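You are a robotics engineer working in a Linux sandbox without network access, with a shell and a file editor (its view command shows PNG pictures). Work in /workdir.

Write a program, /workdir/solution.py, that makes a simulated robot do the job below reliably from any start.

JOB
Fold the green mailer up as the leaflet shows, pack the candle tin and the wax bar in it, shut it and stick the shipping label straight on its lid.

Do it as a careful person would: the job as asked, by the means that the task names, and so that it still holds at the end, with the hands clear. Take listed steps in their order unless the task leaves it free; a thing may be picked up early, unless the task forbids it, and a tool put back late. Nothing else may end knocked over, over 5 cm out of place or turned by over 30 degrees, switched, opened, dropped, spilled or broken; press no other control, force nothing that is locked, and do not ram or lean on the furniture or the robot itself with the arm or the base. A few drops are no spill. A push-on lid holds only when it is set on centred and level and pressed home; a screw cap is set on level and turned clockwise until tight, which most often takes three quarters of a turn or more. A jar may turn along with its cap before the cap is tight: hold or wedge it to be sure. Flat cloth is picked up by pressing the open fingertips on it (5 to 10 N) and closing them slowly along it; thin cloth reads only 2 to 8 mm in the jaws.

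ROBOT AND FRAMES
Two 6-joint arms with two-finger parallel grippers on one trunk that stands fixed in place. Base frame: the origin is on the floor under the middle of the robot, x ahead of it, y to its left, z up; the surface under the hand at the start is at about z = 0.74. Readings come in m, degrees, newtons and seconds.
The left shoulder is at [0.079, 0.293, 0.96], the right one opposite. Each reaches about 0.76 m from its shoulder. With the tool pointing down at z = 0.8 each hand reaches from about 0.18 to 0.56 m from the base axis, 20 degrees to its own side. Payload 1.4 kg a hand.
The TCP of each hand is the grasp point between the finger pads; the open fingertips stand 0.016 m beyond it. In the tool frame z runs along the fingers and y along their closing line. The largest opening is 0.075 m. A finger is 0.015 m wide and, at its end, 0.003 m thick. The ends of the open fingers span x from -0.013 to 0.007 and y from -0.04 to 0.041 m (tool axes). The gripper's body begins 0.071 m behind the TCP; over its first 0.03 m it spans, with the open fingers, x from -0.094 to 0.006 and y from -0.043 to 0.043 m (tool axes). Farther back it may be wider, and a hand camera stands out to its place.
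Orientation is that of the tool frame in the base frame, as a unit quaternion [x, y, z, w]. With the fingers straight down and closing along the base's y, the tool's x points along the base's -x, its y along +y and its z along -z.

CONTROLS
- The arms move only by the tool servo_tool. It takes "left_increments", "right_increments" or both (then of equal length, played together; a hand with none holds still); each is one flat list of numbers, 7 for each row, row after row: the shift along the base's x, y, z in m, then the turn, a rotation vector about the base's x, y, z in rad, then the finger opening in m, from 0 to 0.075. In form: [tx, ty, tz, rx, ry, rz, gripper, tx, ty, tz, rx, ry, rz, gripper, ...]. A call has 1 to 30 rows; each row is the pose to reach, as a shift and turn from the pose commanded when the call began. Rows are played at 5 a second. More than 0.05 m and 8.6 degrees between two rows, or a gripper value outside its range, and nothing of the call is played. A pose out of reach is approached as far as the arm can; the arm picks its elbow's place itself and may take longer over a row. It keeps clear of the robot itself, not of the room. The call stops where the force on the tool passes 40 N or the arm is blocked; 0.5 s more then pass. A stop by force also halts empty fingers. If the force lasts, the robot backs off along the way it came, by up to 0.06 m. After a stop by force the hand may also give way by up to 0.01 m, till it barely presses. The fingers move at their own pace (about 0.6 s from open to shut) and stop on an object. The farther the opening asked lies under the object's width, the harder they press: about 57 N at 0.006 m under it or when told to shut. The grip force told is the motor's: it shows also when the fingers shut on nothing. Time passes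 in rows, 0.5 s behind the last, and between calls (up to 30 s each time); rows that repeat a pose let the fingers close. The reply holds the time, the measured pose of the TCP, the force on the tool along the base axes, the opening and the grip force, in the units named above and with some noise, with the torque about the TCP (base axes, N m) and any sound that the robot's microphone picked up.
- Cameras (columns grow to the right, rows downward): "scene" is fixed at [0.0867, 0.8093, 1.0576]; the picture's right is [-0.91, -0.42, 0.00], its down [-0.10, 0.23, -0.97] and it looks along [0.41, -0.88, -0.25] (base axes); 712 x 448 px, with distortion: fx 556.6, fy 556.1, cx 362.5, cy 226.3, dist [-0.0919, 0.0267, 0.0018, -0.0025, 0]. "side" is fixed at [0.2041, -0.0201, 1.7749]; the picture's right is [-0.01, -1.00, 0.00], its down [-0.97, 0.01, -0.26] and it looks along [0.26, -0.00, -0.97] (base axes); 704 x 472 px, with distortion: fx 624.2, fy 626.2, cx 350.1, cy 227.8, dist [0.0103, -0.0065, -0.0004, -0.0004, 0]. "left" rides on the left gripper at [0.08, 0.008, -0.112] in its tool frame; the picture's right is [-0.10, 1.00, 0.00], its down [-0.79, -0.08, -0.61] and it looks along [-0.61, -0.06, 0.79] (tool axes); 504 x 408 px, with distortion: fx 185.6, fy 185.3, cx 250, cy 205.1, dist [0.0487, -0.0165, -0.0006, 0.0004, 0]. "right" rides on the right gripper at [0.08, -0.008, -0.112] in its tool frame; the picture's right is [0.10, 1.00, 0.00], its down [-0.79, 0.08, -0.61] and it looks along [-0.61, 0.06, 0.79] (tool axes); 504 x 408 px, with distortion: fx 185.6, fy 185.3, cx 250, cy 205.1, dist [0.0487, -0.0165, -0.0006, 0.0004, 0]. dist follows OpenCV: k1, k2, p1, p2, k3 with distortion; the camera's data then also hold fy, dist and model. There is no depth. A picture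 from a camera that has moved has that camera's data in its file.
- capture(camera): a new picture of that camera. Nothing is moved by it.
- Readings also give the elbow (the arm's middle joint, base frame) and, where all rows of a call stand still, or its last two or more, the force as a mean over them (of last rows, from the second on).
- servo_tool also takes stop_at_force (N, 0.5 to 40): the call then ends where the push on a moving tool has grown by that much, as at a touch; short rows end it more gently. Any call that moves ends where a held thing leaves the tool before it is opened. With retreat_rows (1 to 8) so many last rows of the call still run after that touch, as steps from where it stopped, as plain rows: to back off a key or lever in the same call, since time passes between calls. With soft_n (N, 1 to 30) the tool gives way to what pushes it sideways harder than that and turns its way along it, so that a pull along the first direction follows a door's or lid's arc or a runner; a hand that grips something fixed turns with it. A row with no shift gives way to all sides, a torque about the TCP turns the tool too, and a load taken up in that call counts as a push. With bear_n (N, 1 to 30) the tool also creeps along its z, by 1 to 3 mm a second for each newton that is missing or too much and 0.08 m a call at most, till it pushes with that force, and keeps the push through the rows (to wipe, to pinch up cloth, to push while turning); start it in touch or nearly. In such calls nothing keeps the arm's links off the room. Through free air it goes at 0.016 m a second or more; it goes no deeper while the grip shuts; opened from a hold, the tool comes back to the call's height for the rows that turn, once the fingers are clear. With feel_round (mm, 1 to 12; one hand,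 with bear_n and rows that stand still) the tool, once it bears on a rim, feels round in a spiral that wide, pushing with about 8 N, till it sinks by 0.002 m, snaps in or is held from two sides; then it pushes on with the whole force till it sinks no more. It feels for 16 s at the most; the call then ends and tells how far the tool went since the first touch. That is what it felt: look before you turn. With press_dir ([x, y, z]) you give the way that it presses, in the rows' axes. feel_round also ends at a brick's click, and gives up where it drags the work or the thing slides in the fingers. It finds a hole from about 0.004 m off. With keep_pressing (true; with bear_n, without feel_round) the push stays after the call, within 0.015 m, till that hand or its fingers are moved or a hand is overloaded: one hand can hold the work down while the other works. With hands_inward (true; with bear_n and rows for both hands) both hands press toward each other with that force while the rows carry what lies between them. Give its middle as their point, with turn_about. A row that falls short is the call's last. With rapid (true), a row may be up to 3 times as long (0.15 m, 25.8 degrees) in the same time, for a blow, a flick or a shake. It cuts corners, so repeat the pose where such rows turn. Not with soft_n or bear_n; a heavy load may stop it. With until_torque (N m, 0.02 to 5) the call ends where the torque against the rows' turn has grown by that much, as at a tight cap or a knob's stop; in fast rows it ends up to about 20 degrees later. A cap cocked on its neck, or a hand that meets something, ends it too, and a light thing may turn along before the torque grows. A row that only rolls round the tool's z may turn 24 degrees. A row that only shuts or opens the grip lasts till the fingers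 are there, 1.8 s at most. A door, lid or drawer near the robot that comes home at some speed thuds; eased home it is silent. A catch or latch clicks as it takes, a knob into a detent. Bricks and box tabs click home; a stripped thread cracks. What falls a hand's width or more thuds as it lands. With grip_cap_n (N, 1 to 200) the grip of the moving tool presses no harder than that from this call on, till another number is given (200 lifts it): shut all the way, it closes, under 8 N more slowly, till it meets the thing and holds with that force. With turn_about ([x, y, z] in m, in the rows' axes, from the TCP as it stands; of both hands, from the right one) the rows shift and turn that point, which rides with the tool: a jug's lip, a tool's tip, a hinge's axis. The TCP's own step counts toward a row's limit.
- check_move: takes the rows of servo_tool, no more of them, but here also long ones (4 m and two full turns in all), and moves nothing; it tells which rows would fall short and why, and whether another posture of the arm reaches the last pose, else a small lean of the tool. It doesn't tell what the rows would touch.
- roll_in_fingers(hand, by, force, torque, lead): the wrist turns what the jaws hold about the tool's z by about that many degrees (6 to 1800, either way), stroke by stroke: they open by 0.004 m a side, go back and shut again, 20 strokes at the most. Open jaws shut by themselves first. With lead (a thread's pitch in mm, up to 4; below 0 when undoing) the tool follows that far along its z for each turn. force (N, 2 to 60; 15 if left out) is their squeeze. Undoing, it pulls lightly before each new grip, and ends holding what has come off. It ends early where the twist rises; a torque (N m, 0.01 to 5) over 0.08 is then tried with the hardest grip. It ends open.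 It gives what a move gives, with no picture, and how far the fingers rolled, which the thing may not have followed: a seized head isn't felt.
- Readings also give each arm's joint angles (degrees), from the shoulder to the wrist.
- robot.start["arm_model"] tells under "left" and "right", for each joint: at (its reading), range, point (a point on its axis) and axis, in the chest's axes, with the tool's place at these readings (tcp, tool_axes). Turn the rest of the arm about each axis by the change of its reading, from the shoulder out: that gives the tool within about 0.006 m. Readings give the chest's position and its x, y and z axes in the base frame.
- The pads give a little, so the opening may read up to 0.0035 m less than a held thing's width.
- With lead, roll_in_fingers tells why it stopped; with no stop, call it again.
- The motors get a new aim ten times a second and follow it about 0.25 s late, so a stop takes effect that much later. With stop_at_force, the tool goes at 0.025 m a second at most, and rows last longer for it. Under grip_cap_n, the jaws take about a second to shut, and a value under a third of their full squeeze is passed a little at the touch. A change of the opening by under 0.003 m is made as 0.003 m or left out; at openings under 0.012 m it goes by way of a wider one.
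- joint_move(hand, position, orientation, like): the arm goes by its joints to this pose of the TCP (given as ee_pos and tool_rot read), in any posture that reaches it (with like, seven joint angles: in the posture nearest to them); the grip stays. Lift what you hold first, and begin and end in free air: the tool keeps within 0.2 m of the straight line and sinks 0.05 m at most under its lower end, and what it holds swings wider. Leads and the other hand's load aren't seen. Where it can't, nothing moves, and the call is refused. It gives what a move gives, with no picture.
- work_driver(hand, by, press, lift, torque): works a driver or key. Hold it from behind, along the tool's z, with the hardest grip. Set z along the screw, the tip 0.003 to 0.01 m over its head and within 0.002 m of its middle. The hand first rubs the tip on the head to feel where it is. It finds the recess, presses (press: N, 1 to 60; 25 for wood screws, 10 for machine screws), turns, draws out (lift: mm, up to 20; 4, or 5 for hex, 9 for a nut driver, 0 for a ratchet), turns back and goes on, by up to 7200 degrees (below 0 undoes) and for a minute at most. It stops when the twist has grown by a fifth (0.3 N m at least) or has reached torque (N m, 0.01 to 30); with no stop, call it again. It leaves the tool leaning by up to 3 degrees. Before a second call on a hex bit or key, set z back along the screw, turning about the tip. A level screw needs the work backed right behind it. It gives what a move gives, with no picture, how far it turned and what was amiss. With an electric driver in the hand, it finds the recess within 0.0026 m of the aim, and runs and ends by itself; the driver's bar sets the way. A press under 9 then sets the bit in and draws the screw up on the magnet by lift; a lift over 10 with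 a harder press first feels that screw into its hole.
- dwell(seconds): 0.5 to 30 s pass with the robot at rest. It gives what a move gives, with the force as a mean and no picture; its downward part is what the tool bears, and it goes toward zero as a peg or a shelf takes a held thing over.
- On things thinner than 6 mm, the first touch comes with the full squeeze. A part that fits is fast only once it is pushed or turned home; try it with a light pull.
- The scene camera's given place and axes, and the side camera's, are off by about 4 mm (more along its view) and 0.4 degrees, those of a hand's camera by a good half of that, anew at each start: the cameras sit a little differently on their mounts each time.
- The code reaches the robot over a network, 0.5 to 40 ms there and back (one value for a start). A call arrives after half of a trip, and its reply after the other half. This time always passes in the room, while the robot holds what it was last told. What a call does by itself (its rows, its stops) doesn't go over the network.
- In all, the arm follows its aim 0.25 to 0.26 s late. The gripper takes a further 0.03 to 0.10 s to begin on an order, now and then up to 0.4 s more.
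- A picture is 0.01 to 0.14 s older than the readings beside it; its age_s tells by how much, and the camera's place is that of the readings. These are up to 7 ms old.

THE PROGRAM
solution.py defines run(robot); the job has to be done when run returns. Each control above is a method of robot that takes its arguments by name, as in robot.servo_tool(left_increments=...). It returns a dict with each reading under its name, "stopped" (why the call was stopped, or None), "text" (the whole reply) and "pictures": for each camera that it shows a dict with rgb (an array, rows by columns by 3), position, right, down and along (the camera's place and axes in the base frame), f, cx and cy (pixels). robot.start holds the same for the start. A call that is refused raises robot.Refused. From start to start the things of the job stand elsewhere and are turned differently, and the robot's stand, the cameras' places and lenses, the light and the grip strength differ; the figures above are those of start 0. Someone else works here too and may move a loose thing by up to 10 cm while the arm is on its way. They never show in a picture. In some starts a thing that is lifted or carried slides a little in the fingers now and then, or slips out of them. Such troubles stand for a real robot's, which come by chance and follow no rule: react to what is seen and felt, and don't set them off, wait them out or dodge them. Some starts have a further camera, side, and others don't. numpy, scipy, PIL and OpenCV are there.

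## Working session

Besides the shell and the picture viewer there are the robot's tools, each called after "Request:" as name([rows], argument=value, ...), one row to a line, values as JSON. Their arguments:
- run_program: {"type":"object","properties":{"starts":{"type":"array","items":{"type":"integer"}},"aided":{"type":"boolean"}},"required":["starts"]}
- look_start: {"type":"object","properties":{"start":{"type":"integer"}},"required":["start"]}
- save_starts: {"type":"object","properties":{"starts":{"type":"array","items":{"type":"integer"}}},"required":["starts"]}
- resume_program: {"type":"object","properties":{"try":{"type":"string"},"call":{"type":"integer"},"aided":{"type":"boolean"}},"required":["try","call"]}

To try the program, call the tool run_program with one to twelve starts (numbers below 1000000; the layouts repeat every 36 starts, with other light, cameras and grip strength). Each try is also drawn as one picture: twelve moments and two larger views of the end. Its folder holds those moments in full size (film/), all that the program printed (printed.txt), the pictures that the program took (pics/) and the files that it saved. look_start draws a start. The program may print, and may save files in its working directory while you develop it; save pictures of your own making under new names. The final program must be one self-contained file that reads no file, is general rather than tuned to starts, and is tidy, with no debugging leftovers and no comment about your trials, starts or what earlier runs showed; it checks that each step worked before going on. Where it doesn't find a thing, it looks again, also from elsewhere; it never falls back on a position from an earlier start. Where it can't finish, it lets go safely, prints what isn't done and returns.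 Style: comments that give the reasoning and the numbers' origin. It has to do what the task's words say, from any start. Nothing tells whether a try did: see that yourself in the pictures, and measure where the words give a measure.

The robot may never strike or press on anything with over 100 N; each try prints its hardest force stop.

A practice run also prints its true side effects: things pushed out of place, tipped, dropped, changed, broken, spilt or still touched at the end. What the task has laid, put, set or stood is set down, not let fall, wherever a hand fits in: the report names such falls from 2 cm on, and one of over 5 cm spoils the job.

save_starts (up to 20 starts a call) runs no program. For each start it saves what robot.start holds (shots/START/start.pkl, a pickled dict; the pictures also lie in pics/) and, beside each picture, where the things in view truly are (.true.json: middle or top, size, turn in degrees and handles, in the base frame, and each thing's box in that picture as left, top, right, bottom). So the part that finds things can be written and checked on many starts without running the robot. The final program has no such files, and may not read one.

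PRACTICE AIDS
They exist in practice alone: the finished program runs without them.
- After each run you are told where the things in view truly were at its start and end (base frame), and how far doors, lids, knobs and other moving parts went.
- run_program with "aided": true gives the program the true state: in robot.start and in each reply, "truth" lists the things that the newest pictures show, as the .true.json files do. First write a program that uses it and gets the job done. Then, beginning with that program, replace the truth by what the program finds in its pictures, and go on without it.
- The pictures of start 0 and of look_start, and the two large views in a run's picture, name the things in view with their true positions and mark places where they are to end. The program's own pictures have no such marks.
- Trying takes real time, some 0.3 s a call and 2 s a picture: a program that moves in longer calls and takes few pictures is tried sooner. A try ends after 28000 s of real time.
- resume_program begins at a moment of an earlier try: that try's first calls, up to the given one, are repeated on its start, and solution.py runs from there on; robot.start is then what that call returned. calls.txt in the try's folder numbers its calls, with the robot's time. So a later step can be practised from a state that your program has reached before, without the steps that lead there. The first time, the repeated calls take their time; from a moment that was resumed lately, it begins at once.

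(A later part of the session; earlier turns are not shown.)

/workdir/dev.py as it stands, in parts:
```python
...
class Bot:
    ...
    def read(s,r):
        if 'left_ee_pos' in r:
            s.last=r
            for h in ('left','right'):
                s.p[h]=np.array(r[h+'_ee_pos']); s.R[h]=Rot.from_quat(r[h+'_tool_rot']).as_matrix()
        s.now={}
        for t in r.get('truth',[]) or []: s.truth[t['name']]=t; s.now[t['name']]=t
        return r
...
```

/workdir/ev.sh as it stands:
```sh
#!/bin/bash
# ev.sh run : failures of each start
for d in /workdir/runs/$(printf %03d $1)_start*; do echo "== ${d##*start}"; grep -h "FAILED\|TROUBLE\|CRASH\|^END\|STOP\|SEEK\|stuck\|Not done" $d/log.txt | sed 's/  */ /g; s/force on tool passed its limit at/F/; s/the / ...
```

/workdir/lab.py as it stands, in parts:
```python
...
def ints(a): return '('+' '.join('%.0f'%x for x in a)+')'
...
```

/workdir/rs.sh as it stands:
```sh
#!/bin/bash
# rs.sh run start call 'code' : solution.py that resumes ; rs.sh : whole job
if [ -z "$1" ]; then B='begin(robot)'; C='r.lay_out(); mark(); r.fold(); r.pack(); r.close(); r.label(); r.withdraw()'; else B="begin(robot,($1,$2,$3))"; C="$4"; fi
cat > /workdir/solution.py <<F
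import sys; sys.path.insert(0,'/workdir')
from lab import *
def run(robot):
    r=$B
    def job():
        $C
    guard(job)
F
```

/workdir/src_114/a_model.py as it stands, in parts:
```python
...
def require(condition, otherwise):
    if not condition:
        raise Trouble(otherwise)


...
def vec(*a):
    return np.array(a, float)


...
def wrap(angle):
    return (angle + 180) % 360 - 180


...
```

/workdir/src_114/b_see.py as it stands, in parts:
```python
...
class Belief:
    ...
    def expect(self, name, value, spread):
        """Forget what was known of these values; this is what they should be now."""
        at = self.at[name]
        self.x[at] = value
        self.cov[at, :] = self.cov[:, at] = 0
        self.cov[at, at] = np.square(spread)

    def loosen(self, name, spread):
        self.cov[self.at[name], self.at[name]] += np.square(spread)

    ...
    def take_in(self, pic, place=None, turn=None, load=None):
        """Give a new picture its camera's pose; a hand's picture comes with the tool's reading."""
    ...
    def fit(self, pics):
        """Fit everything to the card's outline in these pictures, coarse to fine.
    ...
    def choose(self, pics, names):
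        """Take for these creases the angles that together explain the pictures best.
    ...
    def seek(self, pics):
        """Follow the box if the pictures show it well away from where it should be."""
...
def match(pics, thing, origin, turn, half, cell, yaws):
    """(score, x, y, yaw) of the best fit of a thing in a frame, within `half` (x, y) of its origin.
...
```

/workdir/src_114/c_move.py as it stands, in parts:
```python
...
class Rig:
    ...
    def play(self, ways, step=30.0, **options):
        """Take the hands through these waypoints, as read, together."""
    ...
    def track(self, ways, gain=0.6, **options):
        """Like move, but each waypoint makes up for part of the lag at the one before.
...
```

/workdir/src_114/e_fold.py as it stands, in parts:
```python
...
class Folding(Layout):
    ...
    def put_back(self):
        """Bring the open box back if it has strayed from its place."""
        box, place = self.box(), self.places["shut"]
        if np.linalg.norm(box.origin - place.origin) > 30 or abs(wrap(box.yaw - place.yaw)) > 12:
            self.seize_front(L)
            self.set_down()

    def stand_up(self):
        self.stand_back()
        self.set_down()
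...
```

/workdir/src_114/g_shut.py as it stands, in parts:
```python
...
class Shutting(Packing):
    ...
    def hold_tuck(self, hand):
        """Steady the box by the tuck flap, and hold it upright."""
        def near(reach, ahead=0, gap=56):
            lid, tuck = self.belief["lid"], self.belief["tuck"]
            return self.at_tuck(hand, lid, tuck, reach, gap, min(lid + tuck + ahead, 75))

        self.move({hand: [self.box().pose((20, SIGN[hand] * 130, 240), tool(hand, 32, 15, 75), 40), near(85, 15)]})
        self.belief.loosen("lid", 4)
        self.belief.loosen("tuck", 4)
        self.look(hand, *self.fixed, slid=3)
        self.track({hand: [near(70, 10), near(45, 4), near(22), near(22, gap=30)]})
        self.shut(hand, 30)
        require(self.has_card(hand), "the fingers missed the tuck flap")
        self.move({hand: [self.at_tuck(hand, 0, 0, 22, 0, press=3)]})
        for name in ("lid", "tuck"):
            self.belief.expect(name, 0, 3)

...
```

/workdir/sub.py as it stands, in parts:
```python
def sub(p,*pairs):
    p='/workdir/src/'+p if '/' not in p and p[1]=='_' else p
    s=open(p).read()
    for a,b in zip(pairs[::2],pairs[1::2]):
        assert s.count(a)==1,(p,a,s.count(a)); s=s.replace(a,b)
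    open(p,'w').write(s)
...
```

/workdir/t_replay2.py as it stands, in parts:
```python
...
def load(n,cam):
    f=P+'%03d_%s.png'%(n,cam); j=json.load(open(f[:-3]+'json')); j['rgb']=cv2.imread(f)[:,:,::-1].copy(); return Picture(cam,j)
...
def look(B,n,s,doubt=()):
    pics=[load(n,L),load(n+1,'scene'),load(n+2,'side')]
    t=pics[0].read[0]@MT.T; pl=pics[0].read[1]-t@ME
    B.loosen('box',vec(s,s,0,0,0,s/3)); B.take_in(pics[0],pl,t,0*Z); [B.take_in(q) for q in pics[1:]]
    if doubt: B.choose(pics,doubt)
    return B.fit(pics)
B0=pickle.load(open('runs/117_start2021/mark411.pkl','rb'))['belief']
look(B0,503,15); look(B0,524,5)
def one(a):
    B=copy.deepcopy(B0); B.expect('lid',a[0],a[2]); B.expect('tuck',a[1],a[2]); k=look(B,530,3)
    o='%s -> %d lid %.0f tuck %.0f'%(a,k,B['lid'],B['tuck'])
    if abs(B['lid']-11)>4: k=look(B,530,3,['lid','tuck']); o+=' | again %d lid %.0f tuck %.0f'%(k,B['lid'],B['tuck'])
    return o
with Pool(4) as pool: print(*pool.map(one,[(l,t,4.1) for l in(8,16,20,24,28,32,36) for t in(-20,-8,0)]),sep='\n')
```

```bash
cd /workdir && grep -n "rebase" *.py rs.sh | cut -c1-260 | head; sed -n 121,200p lab.py | cut -c1-200; grep -n "def __init__" -A24 src/c_move.py | cut -d- -f2- | tail -26; grep -n "def retire" -A22 src/*.py | cut -d- -f3-; grep -n "def send" -A28 src/c_move.py | cut -d- -f2-
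```

```text
sol_103.py:760:            self.rebase(hand)
sol_103.py:763:    def rebase(self, hand):
sol_114.py:760:            self.rebase(hand)
sol_114.py:763:    def rebase(self, hand):
solution.py:760:            self.rebase(hand)
solution.py:763:    def rebase(self, hand):
    f=RIG.box()
    print('  things',*['%s%s y%.0f t%.0f'%(n[:3],ints(f.local(1000*vec(*t['centre']))),t['yaw']-f.yaw,t['tilt']) for n,t in RIG.robot.now.items() if n in('wax bar','candle tin','shipping label')])

def verdict():
    if DRY: return
    snap(*RIG.fixed); T=RIG.robot.fresh; m=TRUTH.get('green mailer'); t=TRUTH.get('shipping label'); b=boxof(m)
    print('END',RIG.robot.n,'lab'+ints([*(rot(-b[4]*Z)@(1000*vec(*t['centre'])-[b[0],b[1],740])),wrap(t['yaw']+90-b[4])]),*['%s=%.0f'%(k,TRUTH[k]['now']) for k in('lid','tuck','F','B','Lwing','Rwing')
def guard(job):
    """short report of a crash"""
    import traceback
    try: job(); verdict()
    except Trouble as e: print('TROUBLE',e)
    except Exception as e:
        if DRY: raise
        print('CRASH',repr(e),[(f.name,f.lineno) for f in traceback.extract_tb(e.__traceback__)][1:])

def failed(t): print('  FAILED',RIG.robot.n,str(t)[:90],[(f.name,f.lineno) for f in __import__('traceback').extract_tb(t.__traceback__) if 'c_move' not in f.filename][-1])
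def saw(thing,score,p,yaw):
    if score is not None: saw.score=score
    if score is None or score<LEAST_SCORE[thing]:
        t=TRUTH.get('shipping label' if thing==LABEL else thing)
        print('  saw',RIG.robot.n,thing[:3],'%.2f'%saw.score,ints([*p[:2],yaw]),'err'+ints([*(p[:2]-1000*vec(*t['centre'][:2])),0 if thing==TIN else wrap(2*(yaw-t['yaw']-90*(thing==LABEL)))/2]) if t e
def planned():
    r=RIG; print('plan edge %.0f'%r.edge,*['%s%s%.0f/%.0f'%(k[:2],ints([*f.origin[:2],f.yaw][:2+(f.yaw!=0)]),min(99,r.clear[cells(f.place(STAGES[k].room))].min()),min(leeway(h,f.pose(p,tool(h,*a),0)) 
    if not DRY:
        im=np.stack([np.clip(r.clear*6,0,255),np.clip(r.clear*6,0,255)*(r.work>6),np.clip(r.clear*6,0,255)],-1).astype(np.uint8)
        for t in(TIN,WAX): i,j=cells(r.spots[t].origin); cv2.circle(im,(int(j),int(i)),RADIUS[t]//4,(0,0,255),1)
        os.makedirs('ov',exist_ok=True); cv2.imwrite('ov/map.jpg',im[::-1,::-1])

def trace(*hands):
    if DRY: return
    r=RIG; m=r.robot.now.get('green mailer'); f=r.box(); o=[]
    if m: b=boxof(m); f=Frame(b[0],b[1],b[4])
    for h in SIGN:
        if h in hands or r.goal[h].load.any() or h in r.holds:
            o.append('%s%s~%sF%sg%.0f'%(h[0].upper() if h in hands else h[0],ints(f.local(r.point(h))),ints(r.goal[h].place-r.read[h][0]),ints(r.force[h]),r.width[h]))
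    print('t',r.robot.n,line(),*o,'|',tstate(r.robot.now))
FIRST=[(99, 106, 35), (79, 105, 30, SHUT, (-1, 0)), (63, 97, 22, 46), (51, 82, 16, 62)]
def spoil(r,hand,after):
    """practice: give the roll up after so many of its rows, then recover as the job does"""
    wall=LEANING if hand==L else 91; count=[0]; orig=r.track
    class Quit(Exception): pass
    def track(*a,**k):
        if count[0]==after: raise Quit
        count[0]+=1; return orig(*a,**k)
    cls=type(r); old=cls.track; cls.track=lambda self,*a,**k: track(*a,**k)
    try: r.roll(hand,wall,FIRST)
    except Quit: print('  QUIT',r.robot.n)
    cls.track=old
    r.regain(); attempt(lambda: r.fold_side(hand), r.regain, 2); r.retire(hand)
def jolt(r,hand,at):
    """practice: a real force stop in this row of the roll"""
    wall=LEANING if hand==L else 91; count=[0]; cls=type(r); old=cls.track
    def track(self,*a,**k):
        count[0]+=1
        if count[0] in at: k['stop_at_force']=0.5
        return old(self,*a,**k)
    cls.track=track; r.roll(hand,wall,FIRST); cls.track=old; r.retire(hand)
-
49:    def __init__(self, robot):
        self.robot = robot
        self.read, self.force, self.width, self.holds = {}, {}, {}, {}
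        self.clicked, self.cramped, self.trim = False, False, {hand: np.zeros(6) for hand in SIGN}
        self.note(robot.start)
        self.belief = Belief(self.read)
        self.aim = {hand: (*self.read[hand], self.width[hand]) for hand in SIGN}
        self.goal = {hand: Way(*self.aim[hand], np.zeros(3)) for hand in SIGN}
        self.fixed = [name for name in robot.start["pictures"] if name not in SIGN]

    def note(self, reply):
        self.reply = reply
        self.clicked |= "click" in str(reply.get("heard"))
        for hand in SIGN:
            self.read[hand] = (1000 * vec(*reply[hand + "_ee_pos"]),
                               Rotation.from_quat(reply[hand + "_tool_rot"]).as_matrix())
            self.force[hand] = vec(*reply[hand + "_force"])
            self.width[hand] = 1000 * reply[hand + "_finger_gap"]

    def point(self, hand, part=TIP):
        """Where this part of the tool truly is."""
        place, turn = self.belief.true_pose(hand, *self.read[hand], self.goal[hand].load)
        return place + turn @ part

    def box(self):
src/c_move.py:210:    def retire(self, *hands):
        """Let go, back out along the fingers, and wait high up beside the box."""
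        for hand in hands:
            self.holds.pop(hand, None)
            with suppress(Trouble):
                gap = np.clip(self.width[hand] + 16, 45 * (self.goal[hand].gap == 0), 75)
                self.leave(hand, gap, 40 * (self.point(hand)[2] < TABLE + 200))
        for hand in hands:
            self.nudge(hand, max(0, TABLE + 160 - self.point(hand)[2]) * Z)
        self.move({hand: [Frame(330, np.clip(self.belief["y"], -50, 100) + SIGN[hand] * 200).pose(
            (0, 0, 180), tool(hand, 15, 5), 30)] for hand in hands})

    def picture(self, camera):
        pic = Picture(camera, self.robot.capture(camera=camera)["pictures"][camera])
        if camera in SIGN:
            self.belief.take_in(pic, *self.read[camera], self.goal[camera].load)
        else:
            self.belief.take_in(pic)
        return pic

    def look(self, *cameras, slid=0.0, doubt=()):
        """Fit the box in new pictures.

105:    def send(self, rows, options):
        """Play up to 30 (place, turn, opening) rows.

        Where the call ends early without harm, tells in which row, and which hands fell short.
        """
        increments = {}
        for hand in rows:
            place, turn, _ = self.aim[hand]
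            increments[hand + "_increments"] = [
                float(x) for row in rows[hand]
                for x in (*(row[0] - place) / 1000, *np.radians(rotvec(row[1] @ turn.T)),
                          np.clip(row[2] / 1000, 0, 0.075))]
        try:
            self.note(self.robot.servo_tool(**increments, **options))
        except self.robot.Refused as refusal:
            raise Trouble(f"a move was refused ({refusal})") from refusal
        stop = self.reply["stopped"]
        short = dict(re.findall(r"(\w+) hand out of reach.*?row (\d+)", self.reply["text"]))
        last = min(map(int, short.values()), default=0)
        self.cramped |= "meet the robot's body" in self.reply["text"]
        self.aim.update({hand: rows[hand][last - 1] for hand in rows})
        trace(*rows)  #dbg
        if stop:  # both arms now take their measured pose for their command
            self.aim = {hand: (*self.read[hand], self.aim[hand][2]) for hand in SIGN}
            freed = re.search(r"row (\d+) \((\w+) hand\): the held thing left", stop)
            if freed and freed[2] not in self.holds:  # card that was only caught between the jaws
                return int(freed[1]), {}
            self.goal = {hand: Way(*self.aim[hand], np.zeros(3)) for hand in SIGN}
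            raise Trouble(f"the arm was stopped ({stop})")
```

```bash
cd /workdir && cat > /tmp/e.py <<'E'
from sub import *
sub('g_shut.py','''        self.look(hand, *self.fixed, slid=3)
        self.track({hand: [near(70, 10)''','''        self.look(hand, *self.fixed, slid=3)
        # Left alone, the lid leans by under 20 degrees and its flap is straight.  The hand sees both
        # edge on, so anything else is checked from afar.
        if self.belief["lid"] > 25 or abs(self.belief["tuck"]) > 10:
            self.look(*self.fixed, slid=3, doubt=["lid", "tuck"])
        self.track({hand: [near(70, 10)''')
sub('e_fold.py','''        """Bring the open box back if it has strayed from its place."""
        box, place = self.box(), self.places["shut"]
        if np.linalg.norm(box.origin - place.origin) > 30 or abs(wrap(box.yaw - place.yaw)) > 12:
''','''        """Bring the open box back if it has strayed from its place.

        A lid that leans by over 25 degrees is in the gripper's way to the front wall; then the box stays.
        """
        box, place = self.box(), self.places["shut"]
        strayed = np.linalg.norm(box.origin - place.origin) > 30 or abs(wrap(box.yaw - place.yaw)) > 12
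        if strayed and self.belief["lid"] < 25:
''')
E
PYTHONPATH=/workdir python3 /tmp/e.py; python3 - <<'E'
s=open('/workdir/t_replay2.py').read()
s=s[:s.index('def one')]+'''def one(a):
    B=copy.deepcopy(B0); B.expect('lid',a[0],4); B.expect('tuck',a[1],4); k=look(B,530,3)
    o='%s -> %d lid %.0f tuck %.0f'%(a,k,B['lid'],B['tuck'])
    pics=[load(531,'scene'),load(532,'side')][:a[2]]; B.loosen('box',vec(3,3,0,0,0,1)); [B.take_in(q) for q in pics]
    B.seek(pics); B.choose(pics,['lid','tuck']); k=B.fit(pics)
    return o+' | again %d lid %.0f tuck %.0f'%(k,B['lid'],B['tuck'])+ints(B['box'])
with Pool(4) as pool: print(*pool.map(one,[(l,t,n) for l,t in((36,-20),(32,0),(12,0)) for n in(1,2)]),sep='\\n')
'''
open('/workdir/t_replay4.py','w').write(s)
E
python3 t_replay4.py; grep -n "def rebase" -A12 src/c_move.py | cut -d- -f2-; sed -n 137,146p src/c_move.py
```

```text
(36, -20, 1) -> 221 lid 35 tuck -20 | again 237 lid 12 tuck -1(434 69 739 -0 -0 -6)
(36, -20, 2) -> 221 lid 35 tuck -20 | again 320 lid 12 tuck -0(434 69 739 -0 -0 -6)
(32, 0, 1) -> 192 lid 32 tuck 0 | again 233 lid 11 tuck 1(433 69 739 -0 -0 -6)
(32, 0, 2) -> 192 lid 32 tuck 0 | again 321 lid 11 tuck 1(433 69 739 -0 -0 -6)
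(12, 0, 1) -> 382 lid 11 tuck 0 | again 231 lid 10 tuck 1(433 69 739 -0 -0 -6)
(12, 0, 2) -> 382 lid 11 tuck 0 | again 316 lid 10 tuck 2(433 69 739 -0 -0 -6)
138:    def rebase(self, hand):
        """A hand that fell short has an unknown command; a joint move to where it is gives it a known one."""
        place, turn = self.read[hand]
        self.aim[hand] = place, turn, self.aim[hand][2]
        with suppress(self.robot.Refused):
            self.note(self.robot.joint_move(
                hand=hand, position=list(place / 1000), orientation=list(Rotation.from_matrix(turn).as_quat()),
                like=self.reply[hand + "_joint angles"]))

    def as_read(self, hand, way):
        return Way(*self.belief.read_pose(hand, way.place, way.turn, way.load), way.gap, way.load)

    def lag(self, hand, aim):

    def rebase(self, hand):
        """A hand that fell short has an unknown command; a joint move to where it is gives it a known one."""
        place, turn = self.read[hand]
        self.aim[hand] = place, turn, self.aim[hand][2]
        with suppress(self.robot.Refused):
            self.note(self.robot.joint_move(
                hand=hand, position=list(place / 1000), orientation=list(Rotation.from_matrix(turn).as_quat()),
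                like=self.reply[hand + "_joint angles"]))
```

```bash
cd /workdir && ./rs.sh 117 2021 497 'r.note(robot.start); r.aim={h:(*r.read[h],r.width[h]) for h in SIGN}; [r.rebase(h) for h in SIGN]; r.goal={h:Way(*r.aim[h],np.zeros(3)) for h in SIGN}; r.creased,r.fold_to=set(),115; r.belief.expect("box",(433,69,739.3,0,0,-5),(2,2,.3,.2,.2,1)); r.look(L,R,*r.fixed,slid=6,doubt=["lid","tuck"]); attempt(r.close_once,r.see_lid,3); r.label(); r.withdraw()'; tail -3 solution.py | cut -c1-80
```

```text
    def job():
        r.note(robot.start); r.aim={h:(*r.read[h],r.width[h]) for h in SIGN}; [r
    guard(job)
```

Request:
resume_program(try="114_start2021", call=507, aided=true)

```text
start 2021: the program ran to its end; ended at 2456 s after 2173 calls; force stops 0; side effects: sp mailer flap is still touched; sp mailer lid is still touched; picture: runs/119_start2021/film.png
truly, at the start (base frame, m): green mailer middle [0.376, 0.122, 0.741], turned -66.0 degrees; candle tin middle [0.327, 0.472, 0.75], turned -60.0 degrees; green mailer inside top [0.38, 0.124, 0.743], turned -66.0 degrees; wax bar middle [0.517, 0.379, 0.749], turned -30.0 degrees; shipping label middle [0.504, -0.11, 0.815], turned -114.0 degrees; green mailer right front ear middle [0.35, -0.009, 0.741], turned to -0.0 degrees (shut 90.0, open 0.0); green mailer front wall middle [0.305, 0.091, 0.741], turned to 0.0 degrees (shut 90.0, open 0.0); green mailer right outer wall middle [0.426, 0.007, 0.741], turned to -0.0 degrees (shut 90.0, open 0.0); green mailer right wall top middle [0.44, -0.025, 0.741], turned to -0.0 degrees (shut 90.0, open 0.0); green mailer right inner wall middle [0.453, -0.056, 0.741], turned to -0.0 degrees (shut 90.0, open 0.0); green mailer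 left front ear middle [0.262, 0.193, 0.741], turned to -0.0 degrees (shut 90.0, open 0.0); folded teal t-shirt middle [0.442, 0.685, 0.771], turned -89.0 degrees; green mailer right back ear middle [0.49, 0.052, 0.741], turned to 0.0 degrees (shut 90.0, open 0.0); green mailer back wall middle [0.448, 0.153, 0.741], turned to -0.0 degrees (shut 90.0, open 0.0); folded blue t-shirt middle [0.445, 0.689, 0.75], turned -91.0 degrees; green mailer left outer wall middle [0.326, 0.237, 0.741], turned to -0.0 degrees (shut 90.0, open 0.0)
truly, at the end (base frame, m): green mailer middle [0.383, 0.092, 0.77], turned -103.0 degrees; candle tin middle [0.399, 0.067, 0.768], turned -75.0 degrees; green mailer inside top [0.387, 0.091, 0.769], turned -103.0 degrees; wax bar middle [0.403, 0.126, 0.774], turned -13.0 degrees; shipping label middle [0.504, -0.11, 0.815], turned -114.0 degrees; green mailer tuck flap middle [0.461, 0.075, 0.908], turned to -1.9 degrees (shut 90.0, open 0.0); green mailer left lid wing middle [0.474, 0.178, 0.834], turned to 18.1 degrees (shut 90.0, open 0.0); green mailer lid middle [0.458, 0.075, 0.835], turned to 37.7 degrees (shut 90.0, open 0.0); green mailer left wall top middle [0.441, 0.171, 0.819], turned to 93.8 degrees (shut 90.0, open 0.0); green mailer right lid wing middle [0.418, 0.0, 0.835], turned to 88.8 degrees (shut 90.0, open 0.0); green mailer left inner wall middle [0.421, 0.172, 0.795], turned to 85.5 degrees (shut 90.0, open 0.0); green mailer left outer wall middle [0.423, 0.179, 0.795], turned to 89.6 degrees (shut 90.0, open 0.0); green mailer right wall top middle [0.401, -0.005, 0.82], turned to 93.2 degrees (shut 90.0, open 0.0); green mailer front wall middle [0.366, 0.096, 0.824], turned to 90.1 degrees (shut 90.0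, open 0.0); green mailer right inner wall middle [0.383, 0.003, 0.796], turned to 86.1 degrees (shut 90.0, open 0.0); green mailer right front ear middle [0.361, 0.004, 0.81], turned to 89.4 degrees (shut 90.0, open 0.0)
truly, parts that move: green mailer right front ear turns from 90 (shut) to 0 (open) degrees: -0 at the start, -0 to 89.4 on the way, 89.4 at the end; green mailer front wall turns from 90 (shut) to 0 (open) degrees: 0 at the start, 0 to 90.5 on the way, 90.1 at the end; green mailer right outer wall turns from 90 (shut) to 0 (open) degrees: -0 at the start, -0 to 90.4 on the way, 89.6 at the end; green mailer right wall top turns from 90 (shut) to 0 (open) degrees: -0 at the start, -0 to 94.2 on the way, 93.2 at the end; green mailer right inner wall turns from 90 (shut) to 0 (open) degrees: -0 at the start, -0 to 86.1 on the way, 86.1 at the end; green mailer left front ear turns from 90 (shut) to 0 (open) degrees: -0 at the start, -0 to 89.4 on the way, 89.4 at the end; green mailer right back ear turns from 90 (shut) to 0 (open) degrees: 0 at the start, 0 to 0 on the way, 0 at the end; green mailer back wall turns from 90 (shut) to 0 (open) degrees: -0 at the start, -0 to 89.6 on the way, 89.5 at the end
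```

```bash
cd /workdir; f=runs/119_start2021/log.txt; wc -l $f; head -60 $f | cut -c1-150; echo ...; tail -8 $f | cut -c1-220; awk '$1=="t"{print $3}' $f | sort | uniq -c | sort -rn | head -4; sed -n 76,104p src/c_move.py
```

```text
2169 runs/119_start2021/log.txt
  SEEK 503 (25 15 1 0 0 -21)
  chose 503 lid 16>52/40 tuck -0>-30/1
  see 503 job:6 646 lid=47/40 tuck=-12/1? Rwing=0/-4 err(1 -4 -1 -0 0 0) Rwing=-4 Rtop=94 Ltop=95 Rout=90 Lfe=89 Rin=85 Lout=90 Lin=84 F=90 lid=40 (45
t 504 crease_wings:144 R(2 -175 199)~(1 1 1)F(-3 -1 -2)g19 | 
t 505 hold_tuck:40 L(-75 10 186)~(9 -1 9)F(3 -0 -0)g55 | 
  see 508 hold_tuck:43 494 Rwing=0/-4 err(1 -4 -1 -0 0 0) 
  chose 510 lid 41>41/40 tuck -1>-1/1
  see 510 hold_tuck:47 399 Rwing=0/-4 err(1 -4 -1 -0 0 -0) 
t 511 hold_tuck:48 L(-62 13 179)~(8 -2 10)F(-0 -1 2)g55 | B=89
t 512 hold_tuck:48 L(-34 13 175)~(-0 -1 -1)F(-4 0 -1)g55 | 
t 513 hold_tuck:48 L(-21 12 155)~(-3 0 -3)F(-4 1 -0)g55 | 
t 514 hold_tuck:48 L(-26 11 148)~(-1 0 -1)F(1 -0 2)g32 | 
t 515 hold_tuck:49 L(-28 12 147)~(-1 -1 0)F(-2 0 0)g2 | tuck=2
t 516 hold_tuck:51 L(34 9 171)~(-13 2 6)F(-4 1 -2)g2 | tuck=-3 lid=21 (481 81 16 10 -14)
t 517 crease_wing:16 l(48 9 173)~(-3 0 4)F(4 -1 2)g2 R(69 -172 112)~(5 2 3)F(-4 -0 1)g19 | tuck=-8 lid=30 (457 85 16 19 -13) wax(10 35)
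t 518 crease_wing:17 l(48 9 173)~(-3 0 4)F(3 0 4)g2 R(73 -122 118)~(5 -0 0)F(-4 -1 1)g19 | Rwing=-2
t 519 crease_wing:17 l(48 9 173)~(-3 0 4)F(2 -0 4)g2 R(76 -123 117)~(3 -0 -1)F(1 -0 1)g19 | 
t 520 crease_wing:18 l(48 9 173)~(-2 1 3)F(2 1 4)g2 R(61 -122 113)~(-0 1 2)F(6 -0 -2)g19 | Rwing=11
t 521 crease_wing:18 l(47 10 173)~(1 -0 3)F(2 0 5)g2 R(58 -121 114)~(-5 4 3)F(6 -1 -2)g30 | tuck=-9 Rwing=20 (454 86 14 17 -15)
t 522 crease_wing:18 l(48 10 173)~(1 -0 3)F(1 2 7)g2 R(54 -114 113)~(-5 8 4)F(-0 -6 0)g45 | Rwing=41 lid=27
t 523 crease_wing:18 l(49 10 175)~(2 -0 2)F(2 1 6)g2 R(42 -98 114)~(1 8 4)F(-3 -3 1)g48 | tuck=-6 Rwing=72 lid=22 B=88 (451 87 8 11 -16)
t 524 crease_wing:18 l(51 9 174)~(-0 0 2)F(-0 1 3)g2 R(38 -80 116)~(4 5 4)F(-4 -3 0)g42 | Rwing=102 tuck=-5 lid=24 (451 87 12 14 -15)
t 525 crease_wing:18 l(53 10 174)~(-1 0 3)F(0 2 3)g2 R(44 -68 115)~(4 4 5)F(-3 -4 1)g32 | Rwing=124
t 526 crease_wing:18 l(54 10 174)~(-1 0 2)F(-0 2 2)g2 R(51 -60 118)~(2 3 2)F(-6 -3 -1)g20 | Rwing=148
t 527 crease_wing:18 l(54 10 174)~(-0 0 2)F(-0 2 2)g2 R(54 -60 117)~(-1 4 1)F(0 -3 2)g9 | Rwing=171
t 528 crease_wing:20 l(61 10 174)~(-2 0 3)F(0 1 3)g2 R(60 -61 117)~(-2 3 2)F(4 -1 4)g6 | tuck=0 lid=22 (444 89 14 18 -15)
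t 529 crease_wing:21 l(60 10 174)~(-2 -0 3)F(-0 1 2)g2 R(56 -65 114)~(-1 1 4)F(1 0 -4)g32 | Rwing=134 lid=25
t 530 crease_wing:21 l(60 10 174)~(-2 -0 3)F(-0 1 2)g2 R(53 -78 115)~(-1 1 4)F(4 2 -1)g44 | Rwing=108 tuck=-1
t 531 crease_wing:21 l(60 10 174)~(-2 -0 3)F(0 1 2)g2 R(55 -94 119)~(-3 -0 1)F(4 2 -2)g50 | Rwing=90
t 532 crease_wing:21 l(60 10 173)~(-2 -0 3)F(-1 2 2)g2 R(60 -109 116)~(-3 -0 1)F(4 1 -1)g50 | 
t 533 crease_wing:23 l(60 10 173)~(-2 -0 3)F(-2 1 2)g2 R(67 -148 129)~(-4 1 1)F(4 1 -2)g50 | 
t 534 crease_wings:147 L(59 10 172)~(0 -1 3)F(0 -0 -1)g26 | lid=27
t 535 crease_wings:147 L(59 29 203)~(2 -1 3)F(5 -1 1)g26 | 
  EXTRA 536 crease_wings:148 {'left hand out of reach, approached as far as the arm can': 'row 5 (row 5: joint 4 at its end (1 is at the shoulder); sh
t 536 crease_wings:148 L(61 136 214)~(8 26 6)F(6 -0 2)g20 | lid=34 (436 92 0 0 -15) wax(6 35)
  EXTRA 538 crease_wings:148 {'left hand out of reach, approached as far as the arm can': 'row 1 (row 1: joint 4 at its end (1 is at the shoulder); sh
t 538 crease_wings:148 L(61 145 214)~(6 17 6)F(-4 -1 -3)g20 | 
t 540 hold_tuck:40 R(65 -16 243)~(1 -5 -4)F(-6 -5 -3)g56 | 
  SEEK 543 (-20 10 0 0 -0 2)
  see 543 hold_tuck:43 524  err(1 -4 -1 0 -1 -0) 
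  chose 545 lid 34>34/34 tuck -1>-1/-1
  see 545 hold_tuck:47 340  err(1 -4 -1 -0 -1 -1) 
t 546 hold_tuck:48 R(-46 -23 188)~(5 -0 6)F(2 4 0)g56 | lid=42 B=90
t 547 hold_tuck:48 R(-23 -21 184)~(-1 2 -4)F(-2 -5 -0)g56 | 
t 548 hold_tuck:48 R(-15 -17 161)~(-1 -1 -5)F(-0 0 2)g56 | 
t 549 hold_tuck:48 R(-16 -17 158)~(-1 -1 -5)F(-2 -0 1)g40 | 
t 550 hold_tuck:49 R(-16 -19 156)~(-1 0 -3)F(0 -0 2)g2 | tuck=-3 lid=37
t 551 hold_tuck:51 R(48 -17 173)~(-10 2 3)F(-5 -4 -0)g2 | tuck=-5 lid=27 (445 88 14 17 -15) wax(9 35)
  EXTRA 552 crease_wing:16 {'left hand out of reach, approached as far as the arm can': 'row 2 (row 2: joint 4 at its end (1 is at the shoulder); shor
t 552 crease_wing:16 L(51 154 197)~(29 -0 -80)F(-0 -1 1)g20 r(45 -17 174)~(-6 2 3)F(-4 -3 1)g2 | tuck=-8
  EXTRA 554 crease_wing:16 {'left hand out of reach, approached as far as the arm can': 'row 1 (row 1: joint 4 at its end (1 is at the shoulder); shor
t 554 crease_wing:16 L(49 158 189)~(30 -5 -72)F(-0 0 1)g20 r(45 -17 174)~(-6 2 3)F(-3 -2 -0)g2 | 
t 556 crease_wing:16 L(73 159 119)~(5 -1 -1)F(-8 -2 -1)g20 r(45 -17 174)~(-6 2 3)F(-3 -3 0)g2 | 
t 557 crease_wing:17 L(76 116 118)~(4 -2 -1)F(-7 -2 0)g20 r(45 -17 174)~(-6 2 3)F(-2 -2 2)g2 | 
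t 558 crease_wing:17 L(77 113 117)~(4 -1 -1)F(1 0 0)g20 r(45 -17 174)~(-6 2 3)F(-3 -1 0)g2 | 
  EXTRA 559 crease_wing:18 {'left hand out of reach, approached as far as the arm can': 'row 1 (row 1: joint 4 at its end (1 is at the shoulder); shor
t 559 crease_wing:18 L(68 112 114)~(-8 4 2)F(8 0 -2)g20 r(45 -17 174)~(-5 2 3)F(-2 -1 2)g2 | Lwing=4
  EXTRA 561 crease_wing:18 {'left hand out of reach, approached as far as the arm can': 'row 1 (row 1: joint 4 at its end (1 is at the shoulder); shor
t 561 crease_wing:18 L(67 111 115)~(-20 7 3)F(-5 -1 -1)g30 r(44 -18 173)~(-3 1 3)F(-3 -3 2)g2 | tuck=-10 Lwing=9 (441 88 12 15 -14)
  EXTRA 563 crease_wing:18 {'left hand out of reach, approached as far as the arm can': 'row 1 (row 1: joint 4 at its end (1 is at the shoulder); shor
...
t 2664 crease_wing:21 L(106 68 131)~(-20 10 -4)F(5 1 3)g43 r(84 -18 165)~(13 5 10)F(-3 -1 -1)g2 | lid=37
  EXTRA 2666 crease_wing:21 {'left hand out of reach, approached as far as the arm can': 'row 2 (row 2: joint 4 at its end (1 is at the shoulder); short by 0.011 m and 5.0 degrees)'}
t 2666 crease_wing:21 L(106 69 131)~(-20 10 -5)F(-2 -2 -0)g43 r(85 -18 165)~(14 6 11)F(-1 0 1)g2 | 
  EXTRA 2668 crease_wing:21 {'left hand out of reach, approached as far as the arm can': 'row 2 (row 2: joint 4 at its end (1 is at the shoulder); short by 0.01 m and 5.0 degrees)'}
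t 2668 crease_wing:21 L(106 68 131)~(-19 10 -5)F(9 2 4)g43 r(85 -18 165)~(14 6 11)F(-2 0 -2)g2 | 
  EXTRA 2670 crease_wing:21 {'left hand out of reach, approached as far as the arm can': 'row 2 (row 2: joint 4 at its end (1 is at the shoulder); short by 0.01 m and 4.0 degrees)'}
t 2670 crease_wing:21 L(106 69 130)~(-19 10 -4)F(-4 -1 0)g43 r(84 -18 165)~(14 6 11)F(-2 0 0)g2 | 
CRASH RecursionError('maximum recursion depth exceeded') [('job', 6), ('attempt', 39), ('close_once', 159), ('crease_wings', 151), ('crease_wing', 21), ('track', 177), ('play', 103), ('play', 103), ('play', 103), ('play'
    985 crease_wing:21
     83 crease_wing:18
      8 hold_tuck:48
      4 crease_wing:17
    def play(self, ways, step=30.0, **options):
        """Take the hands through these waypoints, as read, together."""
        rows, legs = {hand: [self.aim[hand]] for hand in ways}, []
        for leg, goals in enumerate(zip(*ways.values())):
            self.goal.update(zip(ways, goals))
            moves = {}
            for hand, goal in zip(ways, goals):
                place, turn = overshot(hand, goal.place, goal.turn, goal.load)
                if hand not in self.holds:
                    place, turn = in_reach(hand, place, turn)
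                last = rows[hand][-1]
                moves[hand] = place - last[0], rotvec(turn @ last[1].T), goal.gap - last[2]
            count = 1 + int(max(max(np.linalg.norm(shift) / step, np.linalg.norm(turn) / 7)
                                for shift, turn, _ in moves.values()))
            legs += [leg] * count
            for hand, (shift, turn, opening) in moves.items():
                place, first, gap = rows[hand][-1]
                rows[hand] += [(place + f * shift, rot(f * turn) @ first, gap + f * opening)
                               for f in np.arange(1, count + 1) / count]
        for done in range(0, len(legs), 30):
            row, short = self.send({hand: rows[hand][1 + done:31 + done] for hand in ways}, options)
            if row:
                rest = {hand: ways[hand][legs[min(done + row, len(legs)) - 1]:] for hand in ways}
                if not short:  # the stop has relaxed the idle hand too
                    self.play({hand: [self.goal[hand]] for hand in SIGN if hand not in ways})
                elif done + row == 1:  # this waypoint cannot be got any nearer
                    rest = {hand: way[1:] or way * (hand not in short) for hand, way in rest.items()}
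                return self.play({hand: way for hand, way in rest.items() if way}, step, **options)
```

```bash
cd /workdir && grep -n "while " src/*.py | grep -v '"""\|#' | cut -c1-150; python3 - <<'E'
import re,glob,ast,collections
# self-recursive functions
for f in sorted(glob.glob('/workdir/src/*.py')):
    for n in ast.walk(ast.parse(open(f).read())):
        if isinstance(n,ast.FunctionDef):
            for c in ast.walk(n):
                if isinstance(c,ast.Call) and (getattr(c.func,'id',None)==n.name or (getattr(c.func,'attr',None)==n.name and getattr(c.func.value,'id','')=='self')): print('recursive',f[-11:],n.name,c.lineno)
# longest runs of short rows beyond row 1 on one source line, in earlier logged tries
out=collections.Counter()
for f in glob.glob('/workdir/runs/09*/log.txt')+glob.glob('/workdir/runs/1[01]*/log.txt'):
    if '/119_' in f: continue
    run=0;last=None
    for l in open(f):
        m=re.match(r"  EXTRA \d+ (\S+) .*out of reach.*?'row (\d+)",l)
        if m:
            run=run+1 if m[1]==last and m[2]!='1' else int(m[2]!='1'); last=m[1]; out[run]+=1
print(sorted(out.items()))
E
sed -n '/^def run/,$p' src/h_label.py; grep -n "def withdraw" -A14 src/h_label.py | cut -d- -f2-; grep -n -E "\.play\(.*, [0-9]" src/*.py | cut -c1-160
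```

```text
src/e_fold.py:295:        wall up while the other passes over the top.  Jaws wider than the inner wall's 61 mm would
recursive c/c_move.py play 103
recursive c/c_move.py play 100
[(0, 130), (1, 35), (2, 2)]
def run(robot):
    job = Job(robot)
    steps = {"laying out the blank": job.lay_out, "folding the mailer": job.fold, "packing": job.pack,
             "shutting the lid": job.close, "sticking on the label": job.label}
    for done, step in enumerate(steps.values()):
        try:
            step()
        except Trouble as trouble:
            print(f"Not done: {', '.join(list(steps)[done:])}, because {trouble}.")
            break
    job.withdraw()
115:    def withdraw(self):
        """Set down what the left hand still carries, and take both hands away."""
        with suppress(Trouble):
            if self.holds.get(L) in WIDTH:
                self.press(L, 1, 4, 200)
        with suppress(Trouble):
            self.retire(L, R)


def run(robot):
    job = Job(robot)
    steps = {"laying out the blank": job.lay_out, "folding the mailer": job.fold, "packing": job.pack,
             "shutting the lid": job.close, "sticking on the label": job.label}
    for done, step in enumerate(steps.values()):
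        try:
src/c_move.py:200:            self.play({hand: [way._replace(place=way.place + trim[hand])] for hand, way in zip(ways, step)}, 10)
src/d_layout.py:319:        self.play({hand: [Way(*self.read[hand], SHUT, 0 * Z)] for hand in SIGN})
src/e_fold.py:81:            self.play({L: [self.goal[L]._replace(place=self.goal[L].place - 9.5 * f.v, load=-12 * Z - 7 * f.v)]}, 3)
src/e_fold.py:90:        self.play({R: [edge(0, 17, 6)]}, step=6)
src/e_fold.py:91:        self.play({R: [edge(angle, 17) for angle in (0, 3, 6, 10, 15, 20, 25, 30, 35, 40, 45, 50)]}, step=3)
src/e_fold.py:96:        self.play({R: [edge(35, 8), edge(25, 0)]}, step=8)
```

```bash
cd /workdir && cat > /tmp/e.py <<'E'
from sub import *
sub('c_move.py','''    def play(self, ways, step=30.0, **options):
        """Take the hands through these waypoints, as read, together."""''','''    def play(self, ways, step=30.0, tries=0, **options):
        """Take the hands through these waypoints, as read, together.

        A call that ends early is taken up again; tries counts how often, for the first waypoint.
        """''',
'''                rest = {hand: ways[hand][legs[min(done + row, len(legs)) - 1]:] for hand in ways}
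''','''                leg = legs[min(done + row, len(legs)) - 1]
                rest, tries = {hand: ways[hand][leg:] for hand in ways}, 1 if leg else tries + 1
                require(tries < 8, "the arm does not get to its waypoint")
''',
'''                elif done + row == 1:  # this waypoint cannot be got any nearer
                    rest = {hand: way[1:] or way * (hand not in short) for hand, way in rest.items()}
                return self.play({hand: way for hand, way in rest.items() if way}, step, **options)''',
'''                elif done + row == 1 or tries > 4:  # this waypoint cannot be got any nearer
                    rest, tries = {hand: way[1:] or way * (hand not in short) for hand, way in rest.items()}, 0
                return self.play({hand: way for hand, way in rest.items() if way}, step, tries, **options)''')
E
PYTHONPATH=/workdir python3 /tmp/e.py; grep -n "def tool\|def in_reach" -A16 src/c_move.py | grep -A16 in_reach | cut -d- -f2-; python3 -c "
import pickle,sys
from lab import *
m=pickle.load(open('runs/117_start2021/mark497.pkl','rb')); f=m['places']['shut']; print(f.origin,f.yaw)"
```

```text
[420.  70. 740.] 0
```

Request:
resume_program(try="114_start2021", call=507, aided=true)

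```text
start 2021: the program ran to its end; ended at 909 s after 248 calls; force stops 0; side effects: sp mailer flap is still touched; picture: runs/120_start2021/film.png
truly, at the start (base frame, m): green mailer middle [0.376, 0.122, 0.741], turned -66.0 degrees; candle tin middle [0.327, 0.472, 0.75], turned -60.0 degrees; green mailer inside top [0.38, 0.124, 0.743], turned -66.0 degrees; wax bar middle [0.517, 0.379, 0.749], turned -30.0 degrees; shipping label middle [0.504, -0.11, 0.815], turned -114.0 degrees; green mailer right front ear middle [0.35, -0.009, 0.741], turned to -0.0 degrees (shut 90.0, open 0.0); green mailer front wall middle [0.305, 0.091, 0.741], turned to 0.0 degrees (shut 90.0, open 0.0); green mailer right outer wall middle [0.426, 0.007, 0.741], turned to -0.0 degrees (shut 90.0, open 0.0); green mailer right wall top middle [0.44, -0.025, 0.741], turned to -0.0 degrees (shut 90.0, open 0.0); green mailer right inner wall middle [0.453, -0.056, 0.741], turned to -0.0 degrees (shut 90.0, open 0.0); green mailer left front ear middle [0.262, 0.193, 0.741], turned to -0.0 degrees (shut 90.0, open 0.0); folded teal t-shirt middle [0.442, 0.685, 0.771], turned -89.0 degrees; green mailer right back ear middle [0.49, 0.052, 0.741], turned to 0.0 degrees (shut 90.0, open 0.0); green mailer back wall middle [0.448, 0.153, 0.741], turned to -0.0 degrees (shut 90.0, open 0.0); folded blue t-shirt middle [0.445, 0.689, 0.75], turned -91.0 degrees; green mailer left outer wall middle [0.326, 0.237, 0.741], turned to -0.0 degrees (shut 90.0, open 0.0)
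truly, at the end (base frame, m): green mailer middle [0.399, 0.06, 0.766], turned -111.0 degrees; candle tin middle [0.41, 0.026, 0.769], turned -81.0 degrees; green mailer inside top [0.403, 0.058, 0.766], turned -111.0 degrees; wax bar middle [0.422, 0.089, 0.771], turned -22.0 degrees; shipping label middle [0.504, -0.11, 0.815], turned -114.0 degrees; green mailer tuck flap middle [0.44, 0.05, 0.914], turned to -15.0 degrees (shut 90.0, open 0.0); green mailer left outer wall middle [0.447, 0.142, 0.791], turned to 89.6 degrees (shut 90.0, open 0.0); green mailer left inner wall middle [0.445, 0.136, 0.791], turned to 84.6 degrees (shut 90.0, open 0.0); green mailer left wall top middle [0.46, 0.135, 0.818], turned to 94.7 degrees (shut 90.0, open 0.0); green mailer lid middle [0.453, 0.042, 0.843], turned to 45.6 degrees (shut 90.0, open 0.0); green mailer left lid wing middle [0.491, 0.139, 0.838], turned to 1.6 degrees (shut 90.0, open 0.0); green mailer right lid wing middle [0.404, -0.027, 0.839], turned to 91.8 degrees (shut 90.0, open 0.0); green mailer right wall top middle [0.395, -0.033, 0.825], turned to 93.8 degrees (shut 90.0, open 0.0); green mailer front wall middle [0.375, 0.071, 0.816], turned to 90.4 degrees (shut 90.0, open 0.0); green mailer right front ear middle [0.359, -0.02, 0.808], turned to 89.4 degrees (shut 90.0, open 0.0); green mailer right inner wall middle [0.382, -0.025, 0.798], turned to 85.5 degrees (shut 90.0, open 0.0)
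truly, parts that move: green mailer right front ear turns from 90 (shut) to 0 (open) degrees: -0 at the start, -0 to 89.4 on the way, 89.4 at the end; green mailer front wall turns from 90 (shut) to 0 (open) degrees: 0 at the start, 0 to 90.5 on the way, 90.4 at the end; green mailer right outer wall turns from 90 (shut) to 0 (open) degrees: -0 at the start, -0 to 90.4 on the way, 89.6 at the end; green mailer right wall top turns from 90 (shut) to 0 (open) degrees: -0 at the start, -0 to 94.1 on the way, 93.8 at the end; green mailer right inner wall turns from 90 (shut) to 0 (open) degrees: -0 at the start, -0 to 85.5 on the way, 85.5 at the end; green mailer left front ear turns from 90 (shut) to 0 (open) degrees: -0 at the start, -0 to 89.4 on the way, 89.4 at the end; green mailer right back ear turns from 90 (shut) to 0 (open) degrees: 0 at the start, 0 to 0 on the way, 0 at the end; green mailer back wall turns from 90 (shut) to 0 (open) degrees: -0 at the start, -0 to 89.9 on the way, 89.9 at the end
```

```bash
cd /workdir; f=runs/120_start2021/log.txt; wc -l $f; CUT=170 ./ev.sh 120; grep -v EXTRA $f | sed -n '42,$p' | grep -E "see|chose|MARK|flap|lid=" | sed -E 's/ [lr]\([^)]*\)~\([^)]*\)F\([^)]*\)g[0-9]+//; s/~\([^)]*\)//' | cut -c1-130 | head -50
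```

```text
243 runs/120_start2021/log.txt
== 2021
 SEEK 503 (25 15 1 0 0 -21)
 SEEK 543 (-20 10 0 0 -0 2)
 SEEK 629 (-10 -15 0 0 1 3)
 FAILED 641 finger missed side wall ('require', 30)
 SEEK 655 (-25 0 0 1 -0 -6)
 FAILED 692 finger missed side wall ('require', 30)
 SEEK 706 (-20 0 0 0 -0 -7)
 FAILED 745 finger missed side wall ('require', 30)
TROUBLE finger missed side wall
t 550 hold_tuck:49 R(-15 -13 159)F(-2 -4 0)g2 | lid=36
t 551 hold_tuck:51 R(50 -11 176)F(-5 -4 -0)g2 | tuck=-5 lid=28 (445 91 14 18 -16) can(22 -28) wax(10 35)
t 552 crease_wing:16 L(50 156 187)F(0 -0 2)g20 | tuck=-7 lid=26 (445 90 12 15 -15)
t 569 crease_wing:18 L(66 91 112)F(10 3 1)g35 | tuck=-13 Lwing=12 lid=28 (442 89 10 13 -14)
t 577 crease_wing:18 L(59 61 115)F(12 5 1)g9 | tuck=-15 Lwing=3 lid=31 (437 86 12 15 -13)
t 581 crease_wing:18 L(58 62 114)F(11 5 2)g9 | lid=33
t 585 crease_wing:18 L(59 63 115)F(1 6 -2)g9 | lid=34
t 588 crease_wing:21 L(69 63 116)F(10 2 2)g31 | tuck=-18 Lwing=6 lid=36 (429 84 16 19 -13)
t 598 crease_wing:21 L(75 63 122)F(-2 -2 -2)g43 | lid=38
t 612 crease_wing:23 L(84 98 128)F(9 1 2)g49 | tuck=-10 Lwing=9 lid=36
MARK 615 crease_wings:152
  chose 629 Lwing 92>164/1 Rwing 93>117/92
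  see 629 pin:62 277 lid=5/37 tuck=1/-8 Lwing=164/1? Rwing=115/92 err(13 -11 -22 -1 0 1) 
t 633 pin:63 L(-9 92 63)F(-2 4 2)g12 | Lwing=3 lid=41 (416 83 26 33 -15)
t 641 pin:64 L(-11 109 33)F(-5 -0 2)g12 | lid=47 (415 79 32 38 -16)
t 642 see_lid:180 L(-10 98 53)F(5 0 -1)g28 | Lwing=1
t 643 see_lid:180 L(-8 125 84)F(-4 -1 1)g28 | 
t 644 see_lid:180 R(70 -2 173)F(4 4 2)g45 | lid=32 (409 81 16 20 -16)
t 645 see_lid:180 R(74 -18 204)F(-0 0 -1)g45 | 
t 646 see_lid:180 L(-4 124 150)F(1 -0 -2)g28 | 
t 648 see_lid:180 L(-5 123 152)F(5 1 -1)g28 | 
t 650 see_lid:180 R(73 -20 204)F(4 4 1)g45 | 
t 651 see_lid:180 L(-126 164 180)F(3 -0 0)g28 R(-14 -217 179)~(-1 -1 1)F(4 1 0)g30 | tuck=-7 lid=34 (405 83 -0 0 -16) can(18 -28) 
  chose 655 lid 5>41/34 tuck 1>-17/-7
  see 655 see_lid:181 636 Lwing=164/1? Rwing=115/92 err(0 -4 0 -0 -0 -0) 
  see 659 hold_tuck:43 406 Lwing=167/1? Rwing=115/92 err(1 -4 0 -0 0 -1) 
  chose 661 lid 34>34/34 tuck -9>-9/-7
  see 661 hold_tuck:47 320 Lwing=167/1? Rwing=115/92 err(1 -3 0 -0 -0 -1) 
t 667 hold_tuck:51 R(45 -17 173)F(-6 -3 -0)g2 | lid=27 (412 82 12 15 -18)
MARK 667 crease_wings:152
  chose 675 Lwing 167>167/1 Rwing 115>115/92
  see 675 pin:62 256 lid=8/27 tuck=-1/-11 Lwing=167/1? Rwing=106/92 err(4 -8 -12 -0 0 0) 
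t 677 pin:63 L(-14 96 72)F(-1 2 3)g13 | lid=29
t 678 pin:63 L(-14 95 69)F(1 4 3)g13 | Lwing=3 lid=36 (408 77 18 22 -18)
t 679 pin:63 L(-14 96 65)F(3 4 3)g13 | tuck=-13 Lwing=6 lid=41 (405 73 22 26 -19)
t 680 pin:63 L(-17 95 63)F(-1 3 2)g13 | Lwing=9 lid=44 (405 72 24 29 -19)
t 685 pin:64 L(-16 96 61)F(-5 2 6)g14 | lid=46
t 688 pin:64 L(-15 97 58)F(-6 2 6)g14 | lid=47
t 692 pin:64 L(-13 109 27)F(-4 -0 2)g13 | lid=45 Lwing=2 (402 73 26 31 -19)
t 693 see_lid:180 L(-10 105 44)F(6 5 -5)g29 | lid=41 Lwing=-3 (401 73 22 28 -18)
t 694 see_lid:180 L(-5 125 79)F(-5 -1 0)g29 | tuck=-11 Lwing=-0 lid=38 (400 76 20 26 -18)
t 695 see_lid:180 R(50 -13 171)F(5 3 1)g45 | tuck=-7 lid=32 (398 77 12 16 -18)
t 696 see_lid:180 R(55 -28 205)F(-0 1 -3)g45 | lid=30
t 697 see_lid:180 L(-4 124 122)F(2 1 -2)g29 | 
t 699 see_lid:180 L(-3 124 128)F(6 1 -1)g29 | 
t 701 see_lid:180 R(53 -31 205)F(0 1 -2)g45 | 
t 702 see_lid:180 L(-122 166 180)F(4 1 2)g29 R(3 -212 180)~(-2 -1 0)F(4 1 2)g29 | lid=34 (394 78 -0 0 -18) can(18 -28) wax(7 36)
  chose 706 lid 8>44/34 tuck -1>-31/-7
  see 706 see_lid:181 624 tuck=-12/-7 Lwing=170/-0 Rwing=106/92 err(-0 -4 0 -0 -0 -1) Lfe=89
  see 710 hold_tuck:43 405 Lwing=171/-0 Rwing=106/92 err(-0 -3 0 -0 -0 -1) 
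```

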